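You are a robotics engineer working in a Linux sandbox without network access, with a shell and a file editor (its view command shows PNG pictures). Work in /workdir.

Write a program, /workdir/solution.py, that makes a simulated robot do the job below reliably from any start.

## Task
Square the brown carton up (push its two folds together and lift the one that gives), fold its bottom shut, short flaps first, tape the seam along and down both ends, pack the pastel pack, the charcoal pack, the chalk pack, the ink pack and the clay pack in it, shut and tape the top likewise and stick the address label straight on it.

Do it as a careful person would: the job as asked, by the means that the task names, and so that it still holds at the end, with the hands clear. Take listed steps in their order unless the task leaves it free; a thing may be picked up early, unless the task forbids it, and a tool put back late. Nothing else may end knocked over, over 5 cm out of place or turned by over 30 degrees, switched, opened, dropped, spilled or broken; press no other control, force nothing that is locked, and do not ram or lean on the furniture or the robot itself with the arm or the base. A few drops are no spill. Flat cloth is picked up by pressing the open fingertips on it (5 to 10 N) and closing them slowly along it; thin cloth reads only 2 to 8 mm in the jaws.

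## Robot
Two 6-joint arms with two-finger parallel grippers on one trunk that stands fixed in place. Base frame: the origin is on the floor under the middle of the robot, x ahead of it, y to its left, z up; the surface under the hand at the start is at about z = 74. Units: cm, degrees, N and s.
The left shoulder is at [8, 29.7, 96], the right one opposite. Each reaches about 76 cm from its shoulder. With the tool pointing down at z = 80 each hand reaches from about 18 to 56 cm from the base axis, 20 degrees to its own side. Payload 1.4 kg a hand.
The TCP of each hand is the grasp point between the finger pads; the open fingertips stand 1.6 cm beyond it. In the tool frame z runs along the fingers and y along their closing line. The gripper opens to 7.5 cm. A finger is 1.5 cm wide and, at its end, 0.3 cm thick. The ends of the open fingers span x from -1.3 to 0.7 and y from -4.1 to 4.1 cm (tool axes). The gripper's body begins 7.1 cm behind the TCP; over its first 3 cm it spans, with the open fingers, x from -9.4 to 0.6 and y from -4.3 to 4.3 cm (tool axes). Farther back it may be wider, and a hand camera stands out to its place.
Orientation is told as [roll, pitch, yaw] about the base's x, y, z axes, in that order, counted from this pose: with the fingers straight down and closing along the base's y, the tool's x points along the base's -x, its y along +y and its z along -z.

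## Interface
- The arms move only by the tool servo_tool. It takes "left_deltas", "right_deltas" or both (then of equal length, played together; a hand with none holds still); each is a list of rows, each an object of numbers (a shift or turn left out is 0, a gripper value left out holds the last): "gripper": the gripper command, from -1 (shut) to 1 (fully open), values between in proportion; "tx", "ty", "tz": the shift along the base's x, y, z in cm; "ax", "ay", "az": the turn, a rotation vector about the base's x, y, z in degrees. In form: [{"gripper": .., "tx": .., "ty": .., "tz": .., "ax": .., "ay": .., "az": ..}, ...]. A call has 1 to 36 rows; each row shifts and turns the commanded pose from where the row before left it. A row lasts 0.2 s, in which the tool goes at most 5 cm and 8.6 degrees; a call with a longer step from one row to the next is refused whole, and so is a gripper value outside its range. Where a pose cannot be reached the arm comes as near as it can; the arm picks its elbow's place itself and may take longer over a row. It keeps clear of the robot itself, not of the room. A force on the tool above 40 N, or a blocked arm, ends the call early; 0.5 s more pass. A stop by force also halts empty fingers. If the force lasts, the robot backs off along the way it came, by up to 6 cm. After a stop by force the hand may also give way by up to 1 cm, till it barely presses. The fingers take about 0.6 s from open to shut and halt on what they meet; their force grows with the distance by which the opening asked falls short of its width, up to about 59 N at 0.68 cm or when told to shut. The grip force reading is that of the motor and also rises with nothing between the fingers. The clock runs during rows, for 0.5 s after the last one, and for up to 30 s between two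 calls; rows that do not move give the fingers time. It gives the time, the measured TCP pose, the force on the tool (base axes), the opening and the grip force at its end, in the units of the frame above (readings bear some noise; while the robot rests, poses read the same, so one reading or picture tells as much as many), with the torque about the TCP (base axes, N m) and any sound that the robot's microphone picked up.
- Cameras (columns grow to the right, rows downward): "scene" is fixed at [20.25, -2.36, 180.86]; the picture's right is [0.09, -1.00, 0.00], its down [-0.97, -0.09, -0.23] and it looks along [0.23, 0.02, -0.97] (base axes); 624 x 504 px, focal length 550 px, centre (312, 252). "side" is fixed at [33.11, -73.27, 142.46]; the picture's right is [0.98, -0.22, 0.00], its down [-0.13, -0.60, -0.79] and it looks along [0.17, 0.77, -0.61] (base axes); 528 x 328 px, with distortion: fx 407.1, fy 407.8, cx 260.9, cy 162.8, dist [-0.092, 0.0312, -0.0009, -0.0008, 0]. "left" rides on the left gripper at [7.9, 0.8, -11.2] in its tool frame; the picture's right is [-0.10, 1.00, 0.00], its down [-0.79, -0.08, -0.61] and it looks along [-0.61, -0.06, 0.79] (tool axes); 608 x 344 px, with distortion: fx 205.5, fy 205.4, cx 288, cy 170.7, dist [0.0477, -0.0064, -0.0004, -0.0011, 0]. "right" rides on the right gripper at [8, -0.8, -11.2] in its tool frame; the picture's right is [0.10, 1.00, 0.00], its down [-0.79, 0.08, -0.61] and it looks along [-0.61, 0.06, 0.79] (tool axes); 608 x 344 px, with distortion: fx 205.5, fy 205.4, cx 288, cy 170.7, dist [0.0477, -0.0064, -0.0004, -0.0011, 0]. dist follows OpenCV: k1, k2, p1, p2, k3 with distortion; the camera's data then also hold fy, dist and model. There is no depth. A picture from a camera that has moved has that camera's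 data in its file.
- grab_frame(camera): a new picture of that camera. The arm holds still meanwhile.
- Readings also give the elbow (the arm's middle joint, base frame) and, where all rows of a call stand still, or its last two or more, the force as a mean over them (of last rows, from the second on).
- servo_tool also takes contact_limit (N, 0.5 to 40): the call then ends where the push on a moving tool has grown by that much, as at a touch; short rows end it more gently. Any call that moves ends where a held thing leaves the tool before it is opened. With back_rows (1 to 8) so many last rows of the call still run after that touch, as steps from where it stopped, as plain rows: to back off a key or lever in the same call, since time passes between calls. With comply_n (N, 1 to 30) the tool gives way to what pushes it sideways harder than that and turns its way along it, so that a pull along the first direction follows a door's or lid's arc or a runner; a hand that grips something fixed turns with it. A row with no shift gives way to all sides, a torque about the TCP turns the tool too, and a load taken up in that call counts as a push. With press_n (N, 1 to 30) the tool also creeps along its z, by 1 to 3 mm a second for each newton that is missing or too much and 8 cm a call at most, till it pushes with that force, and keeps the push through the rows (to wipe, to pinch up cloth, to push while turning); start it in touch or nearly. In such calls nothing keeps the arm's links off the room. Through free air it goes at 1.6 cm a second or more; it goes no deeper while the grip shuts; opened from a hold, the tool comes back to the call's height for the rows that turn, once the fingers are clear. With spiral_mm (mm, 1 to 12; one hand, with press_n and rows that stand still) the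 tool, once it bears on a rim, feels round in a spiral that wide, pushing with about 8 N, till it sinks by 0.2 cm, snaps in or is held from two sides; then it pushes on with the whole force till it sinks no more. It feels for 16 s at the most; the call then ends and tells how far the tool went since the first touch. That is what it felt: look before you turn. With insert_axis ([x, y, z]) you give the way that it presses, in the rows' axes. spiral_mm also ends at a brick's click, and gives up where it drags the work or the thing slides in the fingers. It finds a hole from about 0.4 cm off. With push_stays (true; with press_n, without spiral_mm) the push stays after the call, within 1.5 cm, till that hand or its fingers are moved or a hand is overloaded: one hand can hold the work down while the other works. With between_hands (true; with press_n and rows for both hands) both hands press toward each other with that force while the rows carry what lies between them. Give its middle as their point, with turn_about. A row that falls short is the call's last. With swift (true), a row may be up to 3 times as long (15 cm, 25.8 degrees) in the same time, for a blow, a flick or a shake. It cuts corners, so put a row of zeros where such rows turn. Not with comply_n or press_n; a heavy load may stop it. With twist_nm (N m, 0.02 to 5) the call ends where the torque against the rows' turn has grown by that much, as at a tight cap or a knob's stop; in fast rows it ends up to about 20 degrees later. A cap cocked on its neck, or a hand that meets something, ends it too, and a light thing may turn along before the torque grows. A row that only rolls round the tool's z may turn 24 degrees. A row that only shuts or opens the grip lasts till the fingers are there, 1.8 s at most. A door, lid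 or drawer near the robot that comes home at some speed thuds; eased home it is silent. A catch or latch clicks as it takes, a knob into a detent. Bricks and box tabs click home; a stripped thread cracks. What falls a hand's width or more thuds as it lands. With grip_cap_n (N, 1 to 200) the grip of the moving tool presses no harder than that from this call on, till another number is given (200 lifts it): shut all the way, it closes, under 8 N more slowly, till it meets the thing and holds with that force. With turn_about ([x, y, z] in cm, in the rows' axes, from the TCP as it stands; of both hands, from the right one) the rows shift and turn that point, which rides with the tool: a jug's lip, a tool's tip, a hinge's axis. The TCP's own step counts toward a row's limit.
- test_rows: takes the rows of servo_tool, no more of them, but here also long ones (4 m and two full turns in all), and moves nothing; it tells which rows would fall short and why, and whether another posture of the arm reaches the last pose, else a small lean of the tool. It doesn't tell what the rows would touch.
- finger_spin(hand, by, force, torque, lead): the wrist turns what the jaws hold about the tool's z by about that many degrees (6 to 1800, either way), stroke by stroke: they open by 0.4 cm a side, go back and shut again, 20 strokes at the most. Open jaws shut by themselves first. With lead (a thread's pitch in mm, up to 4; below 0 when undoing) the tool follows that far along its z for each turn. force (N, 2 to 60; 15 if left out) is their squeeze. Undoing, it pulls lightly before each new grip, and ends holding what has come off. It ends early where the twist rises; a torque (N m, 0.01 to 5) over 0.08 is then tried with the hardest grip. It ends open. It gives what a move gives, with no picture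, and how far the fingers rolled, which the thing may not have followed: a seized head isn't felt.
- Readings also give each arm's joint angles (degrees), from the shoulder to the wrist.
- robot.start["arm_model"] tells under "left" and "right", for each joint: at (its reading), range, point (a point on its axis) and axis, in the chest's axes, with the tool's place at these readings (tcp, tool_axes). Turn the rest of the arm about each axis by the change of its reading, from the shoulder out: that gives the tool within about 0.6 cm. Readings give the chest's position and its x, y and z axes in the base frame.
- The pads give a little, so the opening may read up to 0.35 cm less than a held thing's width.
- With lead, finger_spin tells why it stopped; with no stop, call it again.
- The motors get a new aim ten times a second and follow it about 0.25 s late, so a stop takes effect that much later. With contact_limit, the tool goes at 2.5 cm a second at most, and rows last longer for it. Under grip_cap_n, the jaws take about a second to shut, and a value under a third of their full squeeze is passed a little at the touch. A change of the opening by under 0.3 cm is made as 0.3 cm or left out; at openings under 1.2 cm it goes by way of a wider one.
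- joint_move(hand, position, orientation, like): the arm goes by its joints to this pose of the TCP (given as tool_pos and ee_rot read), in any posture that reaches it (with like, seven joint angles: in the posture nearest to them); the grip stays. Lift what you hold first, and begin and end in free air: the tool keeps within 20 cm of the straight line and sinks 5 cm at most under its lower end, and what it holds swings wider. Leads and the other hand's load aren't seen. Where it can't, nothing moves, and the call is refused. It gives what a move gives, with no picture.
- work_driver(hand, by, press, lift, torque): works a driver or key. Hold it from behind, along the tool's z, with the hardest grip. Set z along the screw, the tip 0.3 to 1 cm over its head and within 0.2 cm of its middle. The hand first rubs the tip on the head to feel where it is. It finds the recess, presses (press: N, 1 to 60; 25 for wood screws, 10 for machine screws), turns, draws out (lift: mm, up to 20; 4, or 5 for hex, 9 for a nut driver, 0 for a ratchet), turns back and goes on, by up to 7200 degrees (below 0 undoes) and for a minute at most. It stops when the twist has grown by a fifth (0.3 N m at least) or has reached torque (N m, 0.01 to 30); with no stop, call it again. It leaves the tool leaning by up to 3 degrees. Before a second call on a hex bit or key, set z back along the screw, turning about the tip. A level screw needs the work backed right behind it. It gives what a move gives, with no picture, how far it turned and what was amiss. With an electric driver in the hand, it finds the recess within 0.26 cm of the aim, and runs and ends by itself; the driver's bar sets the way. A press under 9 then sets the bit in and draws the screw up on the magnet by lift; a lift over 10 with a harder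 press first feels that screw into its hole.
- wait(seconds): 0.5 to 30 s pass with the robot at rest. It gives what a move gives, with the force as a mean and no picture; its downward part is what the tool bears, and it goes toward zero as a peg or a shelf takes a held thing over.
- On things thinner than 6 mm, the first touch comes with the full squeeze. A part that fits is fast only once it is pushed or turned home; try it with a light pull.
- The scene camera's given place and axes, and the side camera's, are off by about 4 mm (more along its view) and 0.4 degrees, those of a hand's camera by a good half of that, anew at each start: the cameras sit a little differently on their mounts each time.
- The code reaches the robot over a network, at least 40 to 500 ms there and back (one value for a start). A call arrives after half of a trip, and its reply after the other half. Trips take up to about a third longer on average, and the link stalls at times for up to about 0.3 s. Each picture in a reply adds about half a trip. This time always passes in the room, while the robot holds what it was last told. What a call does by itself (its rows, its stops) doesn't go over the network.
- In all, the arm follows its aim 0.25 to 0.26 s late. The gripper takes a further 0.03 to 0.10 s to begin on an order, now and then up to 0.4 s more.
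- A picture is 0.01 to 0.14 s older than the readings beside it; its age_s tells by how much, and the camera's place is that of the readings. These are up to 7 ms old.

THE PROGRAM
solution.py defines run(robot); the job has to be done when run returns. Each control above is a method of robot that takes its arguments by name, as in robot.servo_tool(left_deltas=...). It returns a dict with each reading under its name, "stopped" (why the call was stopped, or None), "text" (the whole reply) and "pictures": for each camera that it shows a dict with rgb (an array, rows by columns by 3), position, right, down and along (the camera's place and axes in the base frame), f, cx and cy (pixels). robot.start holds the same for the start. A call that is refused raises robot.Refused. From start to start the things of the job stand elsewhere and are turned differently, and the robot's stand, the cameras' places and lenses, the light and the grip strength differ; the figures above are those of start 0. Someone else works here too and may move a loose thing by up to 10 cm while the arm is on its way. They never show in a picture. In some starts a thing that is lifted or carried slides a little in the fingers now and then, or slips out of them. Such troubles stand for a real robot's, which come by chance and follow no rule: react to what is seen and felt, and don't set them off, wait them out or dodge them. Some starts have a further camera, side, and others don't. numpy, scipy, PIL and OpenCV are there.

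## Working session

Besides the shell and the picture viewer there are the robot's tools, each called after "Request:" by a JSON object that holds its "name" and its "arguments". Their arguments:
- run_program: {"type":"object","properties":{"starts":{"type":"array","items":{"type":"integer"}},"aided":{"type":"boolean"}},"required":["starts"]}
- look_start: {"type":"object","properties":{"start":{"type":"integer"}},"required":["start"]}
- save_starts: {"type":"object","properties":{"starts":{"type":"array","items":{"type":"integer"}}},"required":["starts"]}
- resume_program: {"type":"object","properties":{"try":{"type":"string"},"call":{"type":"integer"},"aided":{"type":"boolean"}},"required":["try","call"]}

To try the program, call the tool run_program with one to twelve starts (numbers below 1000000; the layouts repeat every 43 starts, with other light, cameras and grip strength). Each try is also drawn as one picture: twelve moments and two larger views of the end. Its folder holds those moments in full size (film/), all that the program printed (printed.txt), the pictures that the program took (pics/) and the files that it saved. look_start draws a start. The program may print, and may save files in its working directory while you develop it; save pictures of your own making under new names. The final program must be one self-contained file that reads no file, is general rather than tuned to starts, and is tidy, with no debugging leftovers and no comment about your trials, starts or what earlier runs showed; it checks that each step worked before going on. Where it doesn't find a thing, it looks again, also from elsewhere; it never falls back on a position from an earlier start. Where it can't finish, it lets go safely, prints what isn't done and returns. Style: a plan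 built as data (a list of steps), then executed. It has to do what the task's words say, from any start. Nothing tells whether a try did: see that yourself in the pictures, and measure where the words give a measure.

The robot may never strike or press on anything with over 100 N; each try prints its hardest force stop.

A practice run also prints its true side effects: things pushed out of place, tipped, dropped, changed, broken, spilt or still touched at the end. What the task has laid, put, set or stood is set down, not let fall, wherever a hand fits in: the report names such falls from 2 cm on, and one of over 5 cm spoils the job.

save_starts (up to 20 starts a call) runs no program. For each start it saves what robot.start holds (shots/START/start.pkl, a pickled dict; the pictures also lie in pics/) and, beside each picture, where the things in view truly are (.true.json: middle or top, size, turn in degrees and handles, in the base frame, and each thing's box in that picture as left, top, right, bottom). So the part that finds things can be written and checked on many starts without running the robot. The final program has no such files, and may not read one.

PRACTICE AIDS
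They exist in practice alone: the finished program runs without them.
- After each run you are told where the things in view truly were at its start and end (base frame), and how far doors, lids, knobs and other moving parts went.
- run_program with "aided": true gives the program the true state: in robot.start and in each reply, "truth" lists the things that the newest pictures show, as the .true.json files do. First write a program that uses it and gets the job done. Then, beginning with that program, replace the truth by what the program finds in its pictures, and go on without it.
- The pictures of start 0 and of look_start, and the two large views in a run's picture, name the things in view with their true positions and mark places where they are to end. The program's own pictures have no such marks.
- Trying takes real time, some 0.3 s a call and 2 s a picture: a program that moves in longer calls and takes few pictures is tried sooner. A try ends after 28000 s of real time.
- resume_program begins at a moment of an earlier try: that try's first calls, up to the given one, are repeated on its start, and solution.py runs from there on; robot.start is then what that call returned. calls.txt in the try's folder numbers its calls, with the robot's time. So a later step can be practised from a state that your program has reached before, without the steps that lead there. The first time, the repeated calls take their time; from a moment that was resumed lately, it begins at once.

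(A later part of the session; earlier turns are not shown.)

```bash
cd /workdir; cat parts/p2* parts/p3*
```

```text
# ---------------------------------------------------------------- pictures

# Hues as (log red/green, log blue/green), counted from the blue mat's.
HUES = {
    "mat": [(0, 0), (0.08, -0.03), (-0.06, 0.04)],
    "grey": [(0.24, -0.17), (0.32, -0.25)],
    "brown": [(0.48, -0.48), (0.56, -0.58)],
    "orange": [(0.7, -0.72), (0.82, -0.95), (0.92, -1.3)],
    "yellow": [(0.42, -0.9), (0.5, -1.3)],
    "red": [(0.72, -0.3), (1.0, -0.34), (1.35, -0.5)],
    "green": [(0.05, -0.42), (-0.15, -0.56), (-0.35, -0.72)],
    "blue": [(0.1, 0.17), (0, 0.3), (-0.12, 0.45)],
}
COLOURS = list(HUES) + ["dark", "white", "hidden"]
HIDDEN = COLOURS.index("hidden")
MAT_TONE = vec(-0.25, 0.16, 4.7)
CORNERS = np.array([(x, y, z) for x in (-1, 1) for y in (-1, 1) for z in (-1, 1)])


def colour_map(rgb):
    """For each pixel, its place in COLOURS."""
    log = np.log(cv2.GaussianBlur(rgb.astype(np.float32), (0, 0), 0.6) + 4)
    tone = np.stack([log[..., 0] - log[..., 1], log[..., 2] - log[..., 1], log.mean(-1)], -1)
    mat = (norm(tone[..., :2] - MAT_TONE[:2]) < 0.2) & (tone[..., 2] > 3.8)
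    tone -= np.median(tone[mat], 0) if mat.sum() > 3000 else MAT_TONE
    colours = np.argmin([np.min([np.hypot(tone[..., 0] - a, tone[..., 1] - b) for a, b in hues], 0) for hues in HUES.values()], 0)
    mat = (norm(tone[..., :2]) < 0.1).astype(np.float32)
    light = tone[..., 2] - cv2.blur(mat * tone[..., 2], (51, 51)) / (cv2.blur(mat, (51, 51)) + 0.02)
    grey = colours == COLOURS.index("grey")
    colours[grey & (light < -0.3)] = COLOURS.index("dark")
    colours[grey & (light > 0.3)] = COLOURS.index("white")
    return colours.astype(np.uint8)


def corners(solid):
    centre, rotation, half = solid
    return centre + (CORNERS * half) @ rotation.T


def hand_parts(pose, width):
    """The fingers and the gripper's body as convex sets of points."""
    finger = np.array([(x, y, z) for z, wide, thick in ((1.8, 1.2, 0.5), (-4.5, 7, 2.4), (-7.1, 9, 2.4))
                       for x in (0.9, -wide) for y in (width / 2 - 0.15, width / 2 + thick)])
    body = corners(block((-4.4, 0, -8.6), (5.2, 5.5, 1.7)))
    return [pose[0] + part @ pose[1].T for part in (finger, finger * (1, -1, 1), body)]


class View:
    """A picture sorted into colours, with the robot's own arms blanked."""

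    def __init__(self, picture, rig=None, correction=UNMOVED):
        rotation = Rotation.from_matrix(np.array([picture[name] for name in ("right", "down", "along")]).T).as_matrix()
        self.origin, self.axes = compose(correction, (vec(*picture["position"]), rotation))
        self.focal = vec(picture["f"], picture.get("fy", picture["f"]))
        self.centre = vec(picture["cx"], picture["cy"])
        self.rgb = picture["rgb"]
        if "dist" in picture:
            matrix = np.array([(self.focal[0], 0, self.centre[0]), (0, self.focal[1], self.centre[1]), (0, 0, 1)])
            self.rgb = cv2.undistort(self.rgb, matrix, vec(*picture["dist"]))
        self.colours = colour_map(self.rgb)
        hidden = (self.rgb.max(-1) == 0).astype(np.uint8) if "dist" in picture else np.zeros_like(self.colours)
        for hand in SIDE if rig else ():
            pose = rig.pose(hand)
            hidden |= self.outline(hand_parts(pose, rig.width(hand)))
            if norm(pose[0] - self.origin) > 15:
                centres, radii = arm_balls(hand, inverse(hand, *pose)[0], hand_balls(0)[-4:])
                for pixel, depth, radius in zip(self.project(centres), self.depth(centres), radii + 1):
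                    if depth > radius:
                        cv2.circle(hidden, tuple(pixel.astype(int).tolist()), int(self.focal[0] * radius / depth), 1, -1)
        self.colours[hidden > 0] = HIDDEN

    def depth(self, points):
        return (points - self.origin) @ self.axes[:, 2]

    def project(self, points):
        local = (points - self.origin) @ self.axes
        return self.centre + self.focal * np.clip(local[..., :2] / np.maximum(local[..., 2:], 0.5), -20, 20)

    def on_level(self, pixels, z):
        """Where the sight lines of pixels meet a height."""
        rays = np.concatenate([(pixels - self.centre) / self.focal, np.ones_like(pixels[..., :1])], -1) @ self.axes.T
        return self.origin + rays * (z - self.origin[2]) / np.minimum(rays[..., 2:], -1e-3)

    def weights(self, other=0.0, **weights):
        return np.array([weights.get(name, 0 if name == "hidden" else other) for name in COLOURS], np.float32)[self.colours]

    def colour_at(self, points):
        pixels = self.project(points).round().astype(int)
        inside = ((pixels >= 0) & (pixels < self.colours.shape[::-1])).all(-1)
        pixels = pixels * inside[..., None]
        return np.array(COLOURS)[np.where(inside, self.colours[pixels[..., 1], pixels[..., 0]], HIDDEN)]

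    def outline(self, parts):
        """The pixels that convex sets of points cover."""
        mask = np.zeros_like(self.colours)
        for part in parts:
            if self.depth(part).max() > 1:
                cv2.fillConvexPoly(mask, cv2.convexHull((self.project(part) * 16).round().astype(np.int32)), 1, shift=4)
        return mask

    def blank(self, *solids):
        self.colours[self.outline([corners(solid) for solid in solids]) > 0] = HIDDEN

    def share(self, parts, *colours):
        """The part of an outline's visible pixels that has one of these colours, and their number."""
        seen = self.colours[(self.outline(parts) > 0) & (self.colours != HIDDEN)]
        return np.isin(seen, [COLOURS.index(name) for name in colours]).sum() / max(len(seen), 1), len(seen)

    def patches(self, z, least, *colours):
        """The points, at a height, of each patch of these colours that covers so many square cm; largest first."""
        mask = np.isin(self.colours, [COLOURS.index(name) for name in colours]).astype(np.uint8)
        mask = cv2.morphologyEx(cv2.morphologyEx(mask, cv2.MORPH_OPEN, np.ones((2, 2))), cv2.MORPH_CLOSE, np.ones((3, 3)))
        count, labels, stats, _ = cv2.connectedComponentsWithStats(mask)
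        found = []
        for label in 1 + np.flatnonzero(stats[1:, 4] > 12):
            points = self.on_level(np.argwhere(labels == label)[:, ::-1].astype(float), z)
            area = np.sum(self.depth(points) ** 3) / self.focal.prod() / (self.origin[2] - z)
            if area > least:
                found.append((area, points))
        return [points for _, points in sorted(found, key=lambda item: -item[0])]

    def spots(self, z, apart, *colours):
        """The thickest spots of these colours, at a height and so far apart."""
        mask = np.isin(self.colours, [COLOURS.index(name) for name in colours]).astype(np.uint8)
        thickness = cv2.distanceTransform(cv2.morphologyEx(mask, cv2.MORPH_CLOSE, np.ones((2, 2))), cv2.DIST_L2, 5)
        rows, columns = np.nonzero((thickness >= cv2.dilate(thickness, np.ones((7, 7)))) & (thickness > 1.5))
        points = self.on_level(np.stack([columns, rows], -1).astype(float), z)
        sizes, found = thickness[rows, columns] * self.depth(points) / self.focal[0], []
        for i in np.argsort(-sizes):
            if 0.45 < sizes[i] < 5 and all(norm(points[i, :2] - other) > apart for other in found):
                found.append(points[i, :2])
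        return found

    def fit(self, layers, starts, steps, doubt=lambda values: 0):
        """The values with which a shape best covers its colours.

        Each layer is a function from values to convex parts, with a weight for each pixel.
        """
        def cost(values):
            return doubt(values) - sum(cv2.sumElems(cv2.copyTo(weights, self.outline(shape(values))))[0] for shape, weights in layers)

        def refine(values, scale):
            simplex = values + scale * np.vstack([np.zeros(len(steps)), np.diag(steps)])
            return minimize(cost, values, method="Nelder-Mead", options=dict(initial_simplex=simplex, xatol=0.1 * scale, fatol=1e9)).x

        best = min((refine(values, 1) for values in sorted((vec(*start) for start in starts), key=cost)[:4]), key=cost)
        return refine(refine(best, 0.5), 0.25)

# ---------------------------------------------------------------- the things; a place is (x, y, yaw)

PACKS = {"pastel": ("orange", vec(8.5, 5.6, 2.4)), "charcoal": ("dark", vec(10, 4, 2.2)),
         "chalk": ("green", vec(8.2, 5.2, 2.8)), "ink": ("blue", vec(6.2, 4.2, 4)), "clay": ("red", vec(7, 4.5, 2.4))}
LABEL, LABEL_Z = vec(11.4, 7.6, 0), 81.5
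GUN_Z, ROLL, ROLLER, GUN_WEIGHT_AT = 76.9, vec(13, 2.6, 0), vec(23.5, -3.5, 0), vec(11, 1, 0)
HANDLE = block((0.3, 0, 0), (6.3, 1.15, 1.5))
HALF_LONG, HALF_SHORT, FLAP = 11.2, 7.7, 7.5
FLAPS = ("left", "right", "near", "far")
BOTTOM_UP, UPRIGHT, LID = 91.3, 83.9, 0.55  # the heights of the upper short flaps' creases, and of the shut lid over them


def on(place, local, z=0):
    """Points given in a place's own axes, their heights counted from z."""
    return vec(place[0], place[1], z) + np.asarray(local) @ turn(Z, place[2]).T


def standing(place, size, floor=TABLE):
    return block((place[0], place[1], floor + size[2] / 2), vec(*size) / 2, turn(Z, place[2]))


def disc(centre, radius, low, high):
    return np.array([centre + vec(radius * cos(a), radius * sin(a), z) for a in range(0, 360, 20) for z in (low, high)])


def flat_panels(place):
    panels = ((7.5, 22, 25.3, 0.2), (-11, 15, 24.5, 0.4), (11, 15, 24.5, 0.8), (-7.5, 22, 25.3, 1.1))
    return [block(on(place, (s, 0, up), TABLE), (long / 2, wide / 2, 0.18), turn(Z, place[2])) for s, long, wide, up in panels]


def flat_shape(place):
    return [corners(panel) for panel in flat_panels(place)]


def gun_handle(place):
    return [on(place, corners(HANDLE), GUN_Z), on(place, disc(ROLL, 3.6, 2.7, 2.8), GUN_Z)]


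def gun_roll(place):
    return [on(place, disc(ROLL, 5.3, -2.4, 2.4), GUN_Z)]


def label_shape(place, z=LABEL_Z):
    return [corners(standing(place, LABEL, z))]


def middle(points):
    return points[:, :2].mean(0)


def find_flat(view, near=None):
    """The place of the flat carton; its yaw runs along its length, to the left."""
    weights = view.weights(brown=1, mat=-1)
    spots = [near[:2]] if near is not None else [middle(p) for p in view.patches(TABLE, 60, "brown") if middle(p)[0] < 70]
    starts = [(x + dx, y + dy, yaw) for x, y in spots[:3] for dx in (-4, 0, 4) for dy in (-4, 0, 4) for yaw in range(50, 131, 10)]
    if starts:
        place = view.fit([(flat_shape, weights)], starts, (2, 2, 5))
        if view.share(flat_shape(place), "brown")[0] > 0.85:
            return place
    return None


def axes(place):
    """The ways along the carton to its left end, and across it away from the robot."""
    return turn(Z, place[2]) @ X, turn(Z, place[2]) @ -Y


def tube_shape(place):
    """The walls of the squared carton that lies on a long side; a fourth value is the angle at its corners."""
    along, across = axes(place)
    foot = [at_height(place, TABLE) + side * HALF_LONG * along for side in (-1, 1)]
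    ring = foot + [point + 2 * HALF_SHORT * (sin(place[3]) * Z + cos(place[3]) * along) for point in foot[::-1]]
    return [np.array([point + end * across for point in (ring[i - 1], ring[i]) for end in (-12.4, 12.4)]) for i in range(4)]


def carton_shape(place, crease, flaps):
    """The standing carton with its flaps folded by these angles; a fourth value is the angle at its corners."""
    a, b = turn(Z, place[2] + (90 - place[3]) / 2) @ X * HALF_LONG, turn(Z, place[2] + (90 + place[3]) / 2) @ X * HALF_SHORT
    parts, floor = [], []
    for out, edge, angle in zip((a, -a, b, -b), (b, b, a, a), (flaps[name] for name in FLAPS)):
        rim = at_height(place, crease + 0.2) + out + np.array([edge, -edge])
        inward = -unit(out - edge * (out @ edge) / (edge @ edge))
        floor.append(rim - (crease + 0.2 - TABLE) * Z)
        parts += [np.vstack([rim, floor[-1]]), np.vstack([rim, rim + FLAP * (cos(angle) * Z + sin(angle) * inward)])]
    return parts + [np.vstack(floor)] * (crease == UPRIGHT)


def find_brown(view, shape, near, slack=4):
    """The place and corner angle with which a shape of the carton fits the picture."""
    weights = view.weights(brown=1, orange=0.5, mat=-1)
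    expected, scale = np.r_[near[:3], 90], vec(1, 1, 4, slack)
    far = [middle(patch) for patch in view.patches(TABLE + 10, 80, "brown", "orange") if norm(middle(patch) - near[:2]) < 25]
    for starts in ([expected + (x, y, yaw, 0) for x in (-2, 0, 2) for y in (-2, 0, 2) for yaw in (-10, 0, 10)],
                   [(x, y, near[2] + yaw, 90) for x, y in far[:2] for yaw in range(-90, 90, 15)]):
        if starts:
            place = view.fit([(shape, weights)], starts, (1, 1, 4, 4), lambda values: 4 * np.abs((values - expected) / scale).sum())
            bare, count = view.share(shape(place), "mat")
            brown = view.share(shape(place), "brown", "orange")[0]
            if bare < 0.06 and brown > 0.55 and count > 0.15 * view.outline(shape(place)).sum():
                return place
    return None


def find_pack(view, name, likely, floor=TABLE):
    """The place of a pack that lies flat at a height, at a spot that is likely."""
    colour, size = PACKS[name]

    def shape(place, grown=0):
        return [corners(standing(place, size + (grown, grown, 0), floor))]

    def band(place):
        return [on(place, size * [(x, y, 1) for x in (0.14, 0.42) for y in (-0.46, 0.46)], floor)]

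    body = view.weights(-1, **{"grey": 0.3, "white": 0.3, "brown": -0.7, colour: 1})
    layers = [(shape, 1.3 * body), (lambda place: shape(place, 1.6), -0.3 * body), (band, view.weights(white=0.7, **{colour: -0.7}))]
    best, best_mark = None, 0.55
    for x, y in [spot for spot in view.spots(floor + size[2], 4, colour) if likely(spot)][:8]:
        starts = [(x + d * cos(yaw), y + d * sin(yaw), yaw) for yaw in range(0, 360, 20) for d in (0, 1.5, 3)]
        place = view.fit(layers, starts, (1, 1, 8))
        (own, count), (wide, wide_count) = (view.share(shape(place, grown), colour, "white", "grey") for grown in (0, 2.4))
        spill = (wide * wide_count - own * count) / max(wide_count - count, 1)
        mark = min(own, 3 * view.share(shape(place), colour)[0], 0.2 + view.share(band(place), "white", "grey")[0],
                   1.3 * count / max(view.outline(shape(place)).sum(), 1)) - 0.6 * max(spill - 0.25, 0)
        if mark > best_mark:
            best, best_mark = place, mark
    return best


def find_gun(view, near=None):
    """The place of the tape gun's handle; its yaw points to the nose."""
    layers = [(gun_handle, view.weights(-1, red=1)), (gun_roll, view.weights(-1, red=0.5, orange=1, yellow=0.5, brown=0.4))]
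    spots = [middle(patch) for patch in view.patches(GUN_Z + 2, 8, "red")]
    starts = [(*(spot - turn(Z, yaw)[:2] @ part), yaw) for spot in spots for part in (0 * ROLL, ROLL) for yaw in range(-180, 180, 15)]
    starts = starts if near is None else [near] + [start for start in starts if norm(near[:2] - start[:2]) < 14]
    if starts:
        place = view.fit(layers, starts, (1, 1, 5))
        (red, count), (roll, _) = view.share(gun_handle(place)[:1], "red"), view.share(gun_roll(place), "red", "orange", "brown")
        if red > 0.7 and roll > 0.7 and count > 0.4 * view.outline(gun_handle(place)[:1]).sum() > 0:
            return place
    return None


def find_sway(view, gun):
    """How far sideways the roller of the carried gun lies from where it would with the gun at this pose."""
    def swayed(points, values):
        return gun[0] + ((points - 5 * X) @ turn(Y, values[1]).T + (5, values[2], values[0])) @ gun[1].T

    def shape(points):
        return lambda values: [swayed(points, values)]

    roll = shape(disc(ROLL, 5.3, -2.4, 2.4))
    layers = [(roll, view.weights(-1, orange=1, yellow=1, red=0.5, brown=-0.3, white=0)),
              (shape(corners(HANDLE)), view.weights(-1, red=1, dark=-0.05, grey=-0.1, orange=-0.2))]
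    values = view.fit(layers, [(0, pitch, 0) for pitch in (-7, 0, 7)], (0.5, 3, 0.7), lambda values: 3 * np.sum((values / (0.5, 5, 0.8)) ** 2))
    share, count = view.share(roll(values), "orange", "yellow", "red")
    return (swayed(ROLLER, values) - swayed(ROLLER, 0 * values)) @ gun[1][:, 2] if share > 0.4 and count > 300 else None


def find_label(view, z=LABEL_Z, near=None):
    """The place of the address label; its yaw runs along its length."""
    weights = view.weights(-1, white=1, grey=-0.2, dark=-0.5)
    best, best_mark = None, 0.45
    for patch in view.patches(z, 25, "white"):
        x, y = middle(patch)
        if np.ptp(patch, axis=0).max() > 20 or (norm(near[:2] - (x, y)) > 14 if near is not None else not (45 < x < 95 and -45 < y < 5)):
            continue
        place = view.fit([(lambda p: label_shape(p, z), weights)], [(x, y, yaw) for yaw in range(-90, 90, 10)], (1, 1, 5))
        rim = on(place, [(x, y, 0) for x in range(-2, 7) for y in (-4.8, 4.8)], z)
        mark = view.share(label_shape(place, z), "white", "grey")[0] - np.mean(view.colour_at(rim) == "white")
        if mark > best_mark:
            best, best_mark = vec(place[0], place[1], wrap(place[2], 180)), mark
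    return best


def find_room(view):
    """The table's front edge, and solids for the wall, the board and the cloth."""
    patches = view.patches(TABLE, 40, "mat")
    if not patches:
        raise Failed("the table is not in view")
    mat = np.vstack([patch for patch in patches if abs(middle(patch)[1] - 5) < 50 and 15 < middle(patch)[0] < 95])
    front, left = np.percentile(mat[:, 0], 0.3), np.percentile(mat[:, 1], 99.8)
    lines = np.arange(0, 31, 3)
    ends = np.array([np.max(mat[abs(mat[:, 1] - y) < 1, 0], initial=55) for y in lines])
    slope = np.median([(ends[j] - ends[i]) / (lines[j] - lines[i]) for j in range(len(lines)) for i in range(j)])
    board = (np.median(ends - slope * lines), 0, -np.degrees(np.arctan(np.clip(slope, -0.3, 0.3))))
    right = max([y for y in range(-20, 0) if view.colour_at(on(board, (3.5, y, 0), TABLE)) == "mat"], default=-20)
    solids = {"wall": block((50, max(left, 40) + 6, 110), (90, 5, 60)),
              "board": block(on(board, (5, right + 30, 95)), (5, 30, 21), turn(Z, board[2]))}
    cloth = [patch for patch in view.patches(TABLE + 2, 25, "yellow") if middle(patch)[1] < -30]
    low, high = np.percentile(cloth[0], (0.5, 99.5), axis=0) if cloth else (vec(35, -70, 76), vec(65, -42, 76))
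    solids["cloth"] = block((low + high) / 2, (high - low) / 2 + (0, 0, 3))
    return front, solids


def around(place, distance):
    return lambda spot: norm(spot - place[:2]) < distance
```

```bash
cd /workdir; cat parts/p4*
```

```text
# ---------------------------------------------------------------- looking round

TIP = vec(0, 0, 1.6)
PARKED = {"left": (vec(11, 11, 99), turn(Z, -80) @ DOWN), "right": (vec(11, -47, 99), turn(Z, -80) @ DOWN)}
ASIDE = (vec(30, 28, 97), turn(Z, -40) @ DOWN)
# Joint angles, the same for both arms: high ones to search from, and unlike ones that show how far the joints are off.
LOOKOUTS = np.array([(0, 0, 82, 86, 90, 0), (25, 12, 72, 84, 90, -5), (15, -18, 100, 84, 90, 35)])
POSTURES = np.array([(-7, 41, 75, 75, 38, 0), (8, 17, 103, 34, 62, 67), (43, 24, 84, 55, 72, 89), (55, 25, 92, 68, 117, 41),
                     (20, 7, 117, 46, 91, 37), (34, -4, 134, 25, 113, -20), (29, 12, 112, 65, 95, -75), (21, 31, 77, 61, 91, -35)])
LASTING_ERRORS, PASSING_ERRORS = vec(1.5, 1.5, 1.5, 4, 2.5, 3, 2, 1.2, 0.8), vec(0.25, 0.25, 0.25, 0.6, 0.6, 0.5, 0.1, 0.1, 0.1)


def leaning(towards, lean, roll=0):
    """Tool axes with the fingers leant from straight down towards a heading; unrolled, the camera is underneath."""
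    return turn(Z, towards) @ turn(Y, -lean) @ DOWN @ turn(Z, roll)


def margin(hand, *poses):
    return inverse(hand, *stacked(poses))[1].min()


def footprint(place, size, z=TABLE + 1):
    """Points that cover a thing's outline at a height."""
    return on(place, [(x * size[0], y * size[1], 0) for x in np.linspace(-0.5, 0.5, 5) for y in (-0.5, 0, 0.5)], z)


class Job(Rig):
    """The robot with what it knows of the things."""

    def __init__(self, robot):
        super().__init__(robot)
        self.front, self.work, self.pack_taken_at, self.loosened, self.places = None, None, None, False, {}
        self.crease, self.flaps, self.grasp, self.anchors = BOTTOM_UP, dict.fromkeys(FLAPS, 0), None, set()
        self.solids["wall"] = block((50, 47, 110), (90, 5, 60))
        self.solids["things"] = block((60, 0, TABLE), (45, 70, 8))

    def picture(self, camera):
        return self.call("grab_frame", camera=camera)["pictures"][camera]

    def view(self, camera="scene"):
        picture = self.picture(camera)
        return View(picture, self, compose(self.pose(camera), undo(self.read_pose(camera))) if camera in SIDE else UNMOVED)

    def views(self, name):
        """Looks at a thing: first as the arms are, then with them out of the way, then from elsewhere."""
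        yield self.view()
        self.park(*[hand for hand in SIDE if not self.held[hand]])
        yield self.view()
        if "side" in self.robot.start["pictures"]:
            yield self.view("side")
        hand = "right" if name in ("gun", "label") else "left"
        for q in LOOKOUTS:
            if not self.held[hand] and self.clearance(hand, q) > 2:
                self.travel(hand, forward(hand, q)[:2], hold=2)
                yield self.view(hand)

    def park(self, *hands):
        for hand in hands:
            if norm(self.aim[hand][0] - PARKED[hand][0]) > 3:
                self.travel(hand, PARKED[hand])

    def room(self, hand, poses, width=0, ignore=()):
        """The least joint margin and the least gap of an arm at these poses."""
        q, margins = inverse(hand, *stacked(poses))
        return margins.min(), self.clearance(hand, q, width, ignore, other=False).min() if margins.min() > 0 else 0

    def gap(self, points, *ignore):
        return min(block_distance(solid, points).min() for name, solid in self.solids.items() if not name.startswith(("table", *ignore)))

    def note(self, name, place):
        """Keeps a thing's place, and its bulk as something to keep clear of."""
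        self.places[name] = place
        if name in PACKS:
            self.solids[name] = standing(place, PACKS[name][1])
        elif name == "flat":
            self.solids["carton"] = standing(place, (37.5, 25, 1.2))
        elif name == "tube":
            self.solids["carton"] = standing(place, (23.5, 25, 15.8))
        elif name == "carton":
            self.solids["carton"] = standing(place, (22.8, 15.8, self.crease + LID - TABLE + FLAP * cos(min(self.flaps.values()))))
        elif name == "label":
            self.solids["feeder"] = standing((*on(place, (2.6, 0, 0))[:2], place[2]), (12, 12, LABEL_Z - TABLE))
        elif name == "gun":
            self.solids["gun handle"] = standing((*on(place, (1, 0, 0))[:2], place[2]), (14, 2.4, 4.5))
            for yaw in (0, 60, 120):
                self.solids[f"gun roll {yaw}"] = standing((*on(place, ROLL)[:2], yaw), (9.8, 5.6, 5.6))
            self.solids["gun nose"] = standing((*on(place, (21, -2, 0))[:2], place[2]), (7.5, 5.5, 5.8))

    def forget(self, name):
        self.solids = {key: solid for key, solid in self.solids.items() if not key.startswith(name)}

    def on_table(self, spot):
        return self.front < spot[0] < self.front + 55 and -25 < spot[1] < 55 and all(
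            block_distance(self.solids[name], at_height(spot, TABLE + 2)) > -1 for name in ("wall", "board", "carton") if name in self.solids)

    def seek(self, view, name):
        """Looks for a thing in one picture, and notes it. Tells whether it was seen."""
        if name in PACKS:
            view.blank(*[(centre, rotation, half + 0.8) for key, (centre, rotation, half) in self.solids.items() if key.startswith(("feeder", "gun"))])
            place = find_pack(view, name, self.on_table)
        elif name == "tube":
            place = find_brown(view, tube_shape, self.places[name], 0.5)
        elif name == "carton":
            place = find_brown(view, lambda values: carton_shape(values, self.crease, self.flaps), self.places[name])
        elif name == "label":
            place = find_label(view)
        else:
            place = {"flat": find_flat, "gun": find_gun}[name](view, self.places.get(name))
        dbg(self, "seek", name, place)
        if place is not None:
            self.note(name, place)
        return place is not None

    def find(self, name):
        if not any(self.seek(view, name) for view in self.views(name)):
            raise Failed(f"the {name} is nowhere to be seen")
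        return self.places[name]

    def seek_near(self, name):
        """Looks at a pack with the left hand's camera, else from elsewhere. Tells how far it is from where it was."""
        known = self.places[name]
        place = find_pack(self.view("left"), name, around(known, 15))
        dbg(self, "seek near", name, place)
        if place is None:
            self.find(name)
            return np.inf
        self.note(name, place)
        return norm((place - known)[:2])

    def moved(self, name, by=1.5):
        """Looks again as the arms are, and tells whether a thing is no longer where it was."""
        known = self.places[name]
        return self.seek(self.view(), name) and max(norm(self.places[name][:2] - known[:2]), abs(self.places[name][2] - known[2]) / 5) > by


class Sighting:
    """A hand camera's picture, which tells how far the outlines of things on the mat lie from where they should."""

    def __init__(self, hand, pose, view):
        self.hand, self.view, self.q = hand, view, inverse(hand, *pose)[0]
        self.mount = compose(undo(pose), (view.origin, view.axes))
        mat, hidden = (view.colours == COLOURS.index("mat")).astype(np.uint8), view.colours == HIDDEN
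        mat = cv2.morphologyEx(cv2.morphologyEx(mat, cv2.MORPH_OPEN, np.ones((3, 3))), cv2.MORPH_CLOSE, np.ones((3, 3)))
        hidden[[0, -1]] = hidden[:, [0, -1]] = True
        mat = mat[tuple(distance_transform_edt(hidden, return_indices=True)[1])] > 0
        self.inside = cv2.GaussianBlur(np.where(mat, distance_transform_edt(mat) - 0.5, 0.5 - distance_transform_edt(~mat)), (0, 0), 1)
        self.free = distance_transform_edt(~hidden)

    def sample(self, image, points, errors):
        """A picture's values at points, for an arm with these errors."""
        self.view.origin, self.view.axes = compose(truly(self.hand, self.q, errors), self.mount)
        return map_coordinates(image, self.view.project(points).T[::-1], order=1, mode="nearest")

    def misses(self, solids, errors):
        """How far inside the mat the solids' outlines lie, in pixels, and how that grows with each error."""
        parts = [corners(solid) for solid in solids]
        points = np.vstack([np.linspace(part[i], part[i ^ bit], int(norm(part[i] - part[i ^ bit]) / 1.2) + 2)[1:-1]
                            for part in parts for i in range(8) for bit in (1, 2, 4) if i & bit])
        points = points[(self.sample(self.free, points, errors) > 3) & (self.view.depth(points) > 3)]
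        points = points[self.sample(cv2.distanceTransform(self.view.outline(parts), cv2.DIST_L2, 3), points, errors) < 1.1]
        slopes = [self.sample(self.inside, points, errors + step) - self.sample(self.inside, points, errors - step) for step in np.eye(9) / 10]
        return self.sample(self.inside, points, errors), 5 * np.array(slopes).T


def fit_errors(sightings, flat, packs):
    """How far an arm's joints and place are off, and the share of the outlines that then fits.

    Each posture has errors of its own besides, from play and sag.
    """
    spread = np.r_[LASTING_ERRORS, np.tile(PASSING_ERRORS, len(sightings))]
    values, pick = np.zeros(len(spread)), np.eye(len(spread)).reshape(-1, 9, len(spread))
    for scale in np.geomspace(40, 1, 24):
        normal, pull, fitting = np.diag(spread ** -2), -values / spread ** 2, []
        for each, mix in zip(sightings, pick[0] + pick[1:]):
            misses, slopes = each.misses(flat + packs * int(scale < 6), mix @ values)
            weighted = (slopes @ mix).T / (1 + (misses / scale) ** 2) ** 2 / (2 * min(scale, 10)) ** 2
            normal, pull = normal + weighted @ slopes @ mix, pull - weighted @ misses
            fitting += list(abs(misses) < 2)
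        values += np.linalg.solve(normal, pull)
    return values[:9], sum(fitting) / max(len(fitting), 200)


def calibrate(job, hand):
    """Looks at the things in several postures, and so learns where a hand truly is."""
    sightings = []
    for q in POSTURES:
        job.travel(hand, forward(hand, q)[:2], width=0, hold=2)
        picture = job.picture(hand)
        sightings.append(Sighting(hand, job.read_pose(hand), View(picture, job)))
    job.park(hand)
    errors, fitting = fit_errors(sightings, flat_panels(job.places["flat"]), [job.solids[name] for name in PACKS])
    dbg(job, "errors", errors, 100 * fitting)
    if job.moved("flat", 0.8) or fitting < 0.35:
        raise Failed(f"the {hand} hand's pictures do not agree with the scene camera's")
    job.errors[hand] = errors
    job.aim[hand] = job.corrected(hand, job.asked[hand])


def choose_work_place(job):
    """The spot where the carton can turn freely, in good reach and with room for the gun's nose at its right end."""
    def cost(spot):
        outline = np.vstack([footprint((*spot, yaw), (22.8, 15.8)) for yaw in (90, 120, TAPING_YAW)])
        nose = on((*spot, TAPING_YAW), [(s, 0, 5) for s in (-14, -17)], TABLE)
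        return (norm((spot - (40.5, 0)) * (1, 0.7)) + 4 * max(0, job.front + 9.5 - spot[0])
                + 4 * max(0, 2 - job.gap(outline, "carton", "body", "gun", *PACKS)) + 4 * max(0, 3 - job.gap(nose, "carton", "gun", *PACKS)))

    return min((vec(x, y) for x in np.arange(39, 44, 0.5) for y in np.arange(-2, 2.6, 0.5)), key=cost)


def survey(job):
    """Finds the room and all the things."""
    job.park(*SIDE)
    view = job.view()
    job.front, solids = find_room(view)
    job.solids.update(solids)
    for name in [name for name in ("flat", "label", "gun", *PACKS) if not job.seek(view, name)]:
        job.find(name)
    job.forget("things")
    job.places["gun home"], job.work = job.places["gun"], choose_work_place(job)
    dbg(job, "work", job.work, job.front)
```

```bash
cd /workdir; cat parts/p5*
```

```text
# ---------------------------------------------------------------- squaring the carton and standing it up

JAWS, PITCH = 3.5, 15
SHUT_TIP, OUTER_TIP = vec(-0.3, 0, 1.6), vec(-0.3, JAWS / 2, 1.6)
FOLDING_YAW, TAPING_YAW = 105, 153


def fold_axes(hand, yaw, lean, pitch=0):
    """Tool axes for a fold. A hand that would lean towards the robot is pitched forward, to spare its wrist."""
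    pitch = max(pitch, max(88 - yaw, 0) * max(lean - 30, 0) / 22)
    return turn(Z, yaw - 90) @ turn(X, -lean * SIDE[hand]) @ turn(Y, -pitch) @ DOWN


def notch(angle):
    """Where a corner of this angle lies between the half open fingers."""
    return vec(-0.3, 0, 1.6 - JAWS / 2 * cos(angle / 2) / sin(angle / 2))


def beside_folds(place, aside, up):
    along, across = axes(place)
    middle = at_height(place, TABLE + up) + aside * across
    return {hand: placing(SHUT_TIP, middle + 20 * side * along, fold_axes(hand, place[2], 32 * (side > 0))) for hand, side in SIDE.items()}


def fold_room(job, place, *ignore):
    """How cramped the hands are at the folds of the flat carton, and how far from their middle that is least."""
    def cramp(aside):
        rooms = [job.room(hand, [pose, shifted(pose, 4 * Z)], 0, ("table", "carton", *ignore))
                 for hand, pose in beside_folds(place, aside, 0).items()]
        return sum(max(15 - joints, 0) / 3 + 3 * max(1.6 - gap, 0) for joints, gap in rooms) + 0.3 * abs(aside), aside

    return min(cramp(aside) for aside in (-3, -1.5, 0, 1.5, 3))


def cheapest(options, cost, further):
    """The option with the least sum of two costs; the further one is slow, and worked out only where it can matter."""
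    best, least = None, np.inf
    for value, option in sorted(((cost(option), option) for option in options), key=lambda item: item[0]):
        if value < least and (total := value + further(option)) < least:
            best, least = option, total
    return best


def choose_flat_place(job, *ignore):
    """The place where the flat carton lies clear of the other things, with room for the hands at both its folds."""
    def cost(place):
        outline = np.vstack([footprint(place, (37.5, wide)) for wide in (12, 25)])
        return (0.15 * norm((place - job.places["flat"]) * (1, 1, 0.3)) + 0.1 * norm((place - (job.work[0], 0, 90)) * (1, 0.7, 0.5))
                + max(0, job.front + 11 - place[0]) + 3 * max(0, 1.5 - job.gap(outline, "carton", "body", *ignore, *PACKS))
                + max(0, -min(block_distance(job.solids[name], outline).min() for name in PACKS)))

    places = [job.places["flat"]] + [vec(x, y, yaw) for x in range(34, 48, 2) for y in range(-9, 6, 2) for yaw in (84, 91, 98)]
    return cheapest(places, cost, lambda place: fold_room(job, place, *ignore)[0])


def slide_flat(job):
    """Slides the flat carton under two fingertips, where its folds are hard to get at."""
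    def tips(place, up=0):
        points = {hand: on(place, (11 * side, aside, 1.2 + up), TABLE) for hand, side in SIDE.items()}
        return {hand: placing(TIP, point, leaning(heading(point - arm_base(hand)), 18)) for hand, point in points.items()}

    def press(place, push):
        job.follow({hand: [pushing(hand, pose, TIP, push - 5 * Z)] for hand, pose in tips(place).items()}, speed=1, hold=1)

    for _ in range(3):
        place = job.find("flat")
        goal, aside = choose_flat_place(job), np.clip(place[0] - 39, -6, 7)
        dbg(job, "flat goal", place, goal, vec(*fold_room(job, place)), vec(*fold_room(job, goal)))
        if fold_room(job, place)[0] < fold_room(job, goal)[0] + 1.2 and astray(place, goal) < 2:
            return
        for hand, pose in tips(place, 4).items():
            job.travel(hand, pose, width=0, hold=1)
        if not job.moved("flat"):
            job.follow({hand: [pose] for hand, pose in tips(place).items()}, speed=1)
            press(place, 0 * Z)
            press(goal, 2 * unit(at_height(goal - place, 0) + 1e-6 * X))
            job.follow({hand: [job.pose(hand), shifted(job.pose(hand), 5 * Z)] for hand in SIDE}, speed=1.5)
            job.note("flat", goal)
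            job.park(*SIDE)
            view = job.view()
            for name in PACKS:
                job.seek(view, name)


def reach_folds(job):
    """Sets the shut fingertips on the table beside the two folds. Tells how far from their middle they are."""
    for _ in range(3):
        aside = fold_room(job, job.places["flat"])[1]
        for hand, pose in beside_folds(job.places["flat"], aside, 7).items():
            job.travel(hand, pose, width=0, hold=1)
        if not job.moved("flat"):
            break
    for up, speed in ((2, 1.2), (-0.6, 0.3)):
        job.follow({hand: [shifted(pose, job.aim[hand][0] - job.pose(hand)[0])]
                    for hand, pose in beside_folds(job.places["flat"], aside, up).items()}, speed, hold=1)
    dbg(job, "touch", aside, fold_room(job, job.places["flat"])[0], [job.spot(hand, SHUT_TIP) for hand in SIDE], job.force("left"), job.force("right"))
    if max(job.spot(hand, SHUT_TIP)[2] for hand in SIDE) > TABLE + 1.5:
        raise Failed("a fingertip found no room beside its fold")
    return aside


class Folds:
    """Pushes the flat carton's folds together between a fingertip of each hand."""

    def __init__(self, job, spot):
        self.job, self.spots, self.yaw = job, {"left": spot, "right": SHUT_TIP}, job.places["flat"][2]
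        self.along = axes(job.places["flat"])[0]
        self.left = self.tip("left")
        self.right = at_height(self.left - 37.4 * self.along, self.tip("right")[2] + 0.1)

    def tip(self, hand):
        return self.job.spot(hand, self.spots[hand])

    def squeeze(self, force, lean, tilt=0, down=0):
        """Pushes with the left fold lifted to a tilt, and tells how far apart the fingertips are."""
        left = self.left - 37 * (1 - cos(tilt)) * self.along + 37 * sin(tilt) * Z
        push = force * unit(self.right - left)
        self.job.follow({"left": [bearing("left", self.spots["left"], left, fold_axes("left", self.yaw, lean), push - down * Z)],
                         "right": [self.pusher(-push)]}, speed=1, spin=3, hold=1)
        return norm(self.tip("left") - self.tip("right"))

    def pusher(self, force):
        return bearing("right", SHUT_TIP, self.right, fold_axes("right", self.yaw, 0), force - Z)

    def buckle(self, lean, down):
        """Pushes ever harder while lifting the left fold. Tells whether it gave."""
        self.job.line("right", self.pusher(3 * self.along), speed=1, hold=1)
        gaps = [self.squeeze(7, lean, down=down)]
        dbg(self.job, "height", self.tip("left")[2] - self.left[2])
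        self.left, self.right = self.tip("left"), self.tip("right")
        for force in range(8, 27, 3):
            gaps.append(self.squeeze(force, lean + 25, 18))
            if gaps[-1] < max(gaps) - 1:
                break
        dbg(self.job, "gaps", force, vec(*gaps), "truth")
        return 1 < max(gaps) - gaps[-1] < 3.5

    def lay_down(self, lean):
        self.squeeze(5, lean + 25, 18)
        self.left, self.right = self.left - 2 * self.along, self.right - 2 * self.along
        self.squeeze(4, lean, 1)
        self.left, self.right = self.left + 1.2 * self.along + 0.3 * Z, self.right - 0.8 * self.along
        self.squeeze(0, lean, 1)


def raise_tip(job, height):
    level = job.pose("left")[0][2] + height
    for _ in range(10):
        if level - job.pose("left")[0][2] > 0.07:
            job.shift("left", Z * min(level - job.pose("left")[0][2] + 0.15, 0.5), hold=1)


def loosen(job, height):
    """Makes the creases give for the first time: a fingertip at this height has to meet the left fold at its very hinge."""
    raise_tip(job, height)
    folds = Folds(job, SHUT_TIP)
    gave = folds.buckle(32, 0 if height else 2)
    folds.lay_down(32)
    return gave


def straddle_fold(job, floor):
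    """Brings the left hand's half open fingers over the left fold, the outer one just over the table."""
    tip, yaw = job.spot("left", SHUT_TIP), job.places["flat"][2]
    over, down = (placing(OUTER_TIP, at_height(tip, floor + up), fold_axes("left", yaw, 15)) for up in (3, 0.2))
    job.line("left", shifted(job.aim["left"], 3 * Z), over, width=JAWS, hold=2)
    job.line("left", shifted(down, job.aim["left"][0] - job.pose("left")[0]), speed=0.5, hold=1)
    job.settle("left", down[0], 0.15)
    dbg(job, "straddled", job.spot("left", OUTER_TIP)[2] - floor, "truth")


def wall_way(yaw, angle):
    return cos(angle) * axes((0, 0, yaw))[0] + sin(angle) * Z


def lying_spot(job):
    return vec(min(job.work[0], job.front + 22.5), job.work[1], TABLE)


def on_corner(foot, yaw, angle, seat, push=None):
    """The left hand's aim with the lifted fold between its fingers, and its force; the right fold is at the foot."""
    corner = foot + 15.3 * wall_way(yaw, 0) + 22.2 * wall_way(yaw, angle)
    force = min(12, 0.15 * norm(foot - corner) / sin(angle)) * unit(foot - corner) if push is None else push * wall_way(yaw, angle + 90)
    force, share = force - seat * wall_way(yaw, angle), min(1, (angle - 35) / 45)
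    rotation = fold_axes("left", yaw, min(60, 90 - angle / 2), PITCH * share)
    return bearing("left", (1 - share) * OUTER_TIP + share * notch(angle), corner, rotation, force), force


def open_up(job, aside):
    """Opens the buckled carton while sliding it to the work place. Tells where its right fold then is."""
    start, first = at_height(job.spot("right", SHUT_TIP), TABLE + 0.6), job.places["flat"][2]
    end = lying_spot(job) + vec(aside, -4, 0.6)
    lag, lead = 0 * Z, 0 * Z
    for angle, share, lean, up, seat, push in ((50, 0.2, 4, 0.2, 1, None), (65, 0.55, 15, 0.5, 1, None), (74, 0.8, 23, 0.8, 1, None),
                                               (82, 1, 28, 1, 1, None), (88, 1, 30, 1, 3, 1.5)):
        foot, yaw = start + share * (end - start), first + share * (90 - first)
        aim, force = on_corner(foot + 0.7 * lag * (1, 1, 0), yaw, angle, seat, push)
        pusher = bearing("right", SHUT_TIP, foot + up * Z + lead, fold_axes("right", yaw, lean), (0.7 - force @ wall_way(yaw, 0)) * wall_way(yaw, 0) - 0.7 * Z)
        job.follow({"left": [aim], "right": [pusher]}, speed=1.5, spin=3)
        lag = job.spot("right", SHUT_TIP) - foot - up * Z
        lead = np.clip(lead - lag * (0, 0.3, 0.7), (0, -1, -0.3), (0, 2.5, 1))
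        dbg(job, "opening", angle, lag, lead, "truth")
    foot = at_height(job.spot("right", SHUT_TIP), TABLE + 0.5)
    job.line("left", on_corner(foot, 90, 88, 3, 1.5)[0], speed=1.5)
    job.shift("right", 5 * Z - 6 * Y, speed=2)
    job.solids["carton"] = standing((foot[0] - aside, foot[1] + HALF_SHORT, 90), (16.5, 25, 22.8))
    job.park("right")
    return foot


def set_creases(job, foot):
    """Pushes the carton past square and onto a long side, and holds it there till its creases have set. It springs back to square."""
    def on_top(angle, force):
        point = foot + 15.3 * (sin(angle) * Z + (0.7 * cos(angle) - 0.7) * Y)
        return bearing("left", OUTER_TIP, point, fold_axes("left", 90, 5 + angle / 2, PITCH), -force * Z)

    job.line("left", *[on_corner(foot, 90, angle, 3, 1.5)[0] for angle in (105, 120, 132)], speed=2, spin=4)
    dbg(job, "leant", job.spot("left", notch(132)) - foot, "truth")
    job.line("left", on_top(45, 6), speed=1.2, spin=4)
    job.wait(20)
    height = job.spot("left", OUTER_TIP)[2] - TABLE
    dbg(job, "bent", job.spot("left", OUTER_TIP) - foot, "truth")
    job.line("left", on_top(60, 2), on_top(75, 0), on_top(90, 0), shifted(on_top(90, 0), 5 * Z), speed=1.5, hold=2)
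    job.note("tube", vec(lying_spot(job)[0], foot[1] - 2, 90))
    if abs(height - 11.3) > 2:
        raise Failed("the carton got away while its creases were bent")


def square(job):
    if "tube" in job.places and job.seek(job.view(), "tube"):
        return
    for height in (0, 0.3, 0.45):
        slide_flat(job)
        aside = reach_folds(job)
        floor = job.spot("left", SHUT_TIP)[2]
        job.loosened = job.loosened or loosen(job, height)
        if job.loosened:
            straddle_fold(job, floor)
            folds = Folds(job, OUTER_TIP)
            if folds.buckle(15, 0):
                set_creases(job, open_up(job, aside))
                job.find("tube")
                return
            folds.lay_down(15)
            job.loosened = False
        job.follow({hand: [shifted(job.aim[hand], 7 * Z)] for hand in SIDE})
    raise Failed("neither fold gave")


def flap_pinch(centre, yaw, tipped, lead, depth=5):
    """The pose that holds the upper flap of the lying carton when that is tipped up by an angle."""
    body = turn(Z, yaw - 90) @ turn(Y, tipped)
    flap = body @ turn(Y, lead)
    return placing(TIP, centre + body @ vec(-4.7, 2.5, 7.5) - (FLAP - depth) * flap[:, 0], flap @ turn(Z, -48) @ frame(X, Y))


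def stand_up(job):
    """Takes the carton by a bottom flap and stands it on its top flaps."""
    def entering(depth, lead, up):
        point, rotation = flap_pinch(centre, yaw, 0, 0, depth)
        return placing(TIP, point + rotation @ TIP + up * Z, turn(axes(place)[0], lead) @ rotation)

    job.park("right")
    for _ in range(3):
        place = job.places["tube"]
        centre, yaw = at_height(place, TABLE + HALF_SHORT + 0.1) + 2 * HALF_SHORT * cos(place[3]) * axes(place)[0], place[2]
        job.travel("left", entering(-3, 25, 2), width=OPEN, hold=1)
        if not job.moved("tube", 2):
            break
    job.line("left", entering(4.5, 20, 0.7), speed=1.5, hold=1)
    job.grip("left", 0, grip_cap_n=200)
    dbg(job, "pinched", job.width("left"), "truth")
    if not 0.1 < job.width("left") < 1:
        raise Failed("the fingers missed the flap")
    path = []
    for tipped in range(10, 91, 8):
        share = np.interp(tipped, (16, 70), (0, 1))
        at = at_height(centre + share * (at_height(job.work, 0) - centre), TABLE + 2.5 + 12.5 * sin(tipped) + HALF_SHORT * cos(tipped))
        path.append(flap_pinch(at, yaw + share * (FOLDING_YAW - yaw), tipped, np.interp(tipped, (10, 45, 90), (15, 5, 10)), 4.5))
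    job.line("left", *path, speed=2.5, spin=5, hold=2)
    dbg(job, "hung", "truth")
    stood = at_height(job.work, 86.4)
    job.line("left", flap_pinch(stood + 0.2 * Z, FOLDING_YAW, 90, 4, 4.5), flap_pinch(stood, FOLDING_YAW, 90, 0, 4.5), speed=1, spin=3, hold=1)
    job.grip("left", 3.75)
    job.line("left", flap_pinch(stood, FOLDING_YAW, 90, 0, -2.5), speed=2, hold=1)
    job.note("carton", vec(*job.work, FOLDING_YAW))
    job.find("carton")
```

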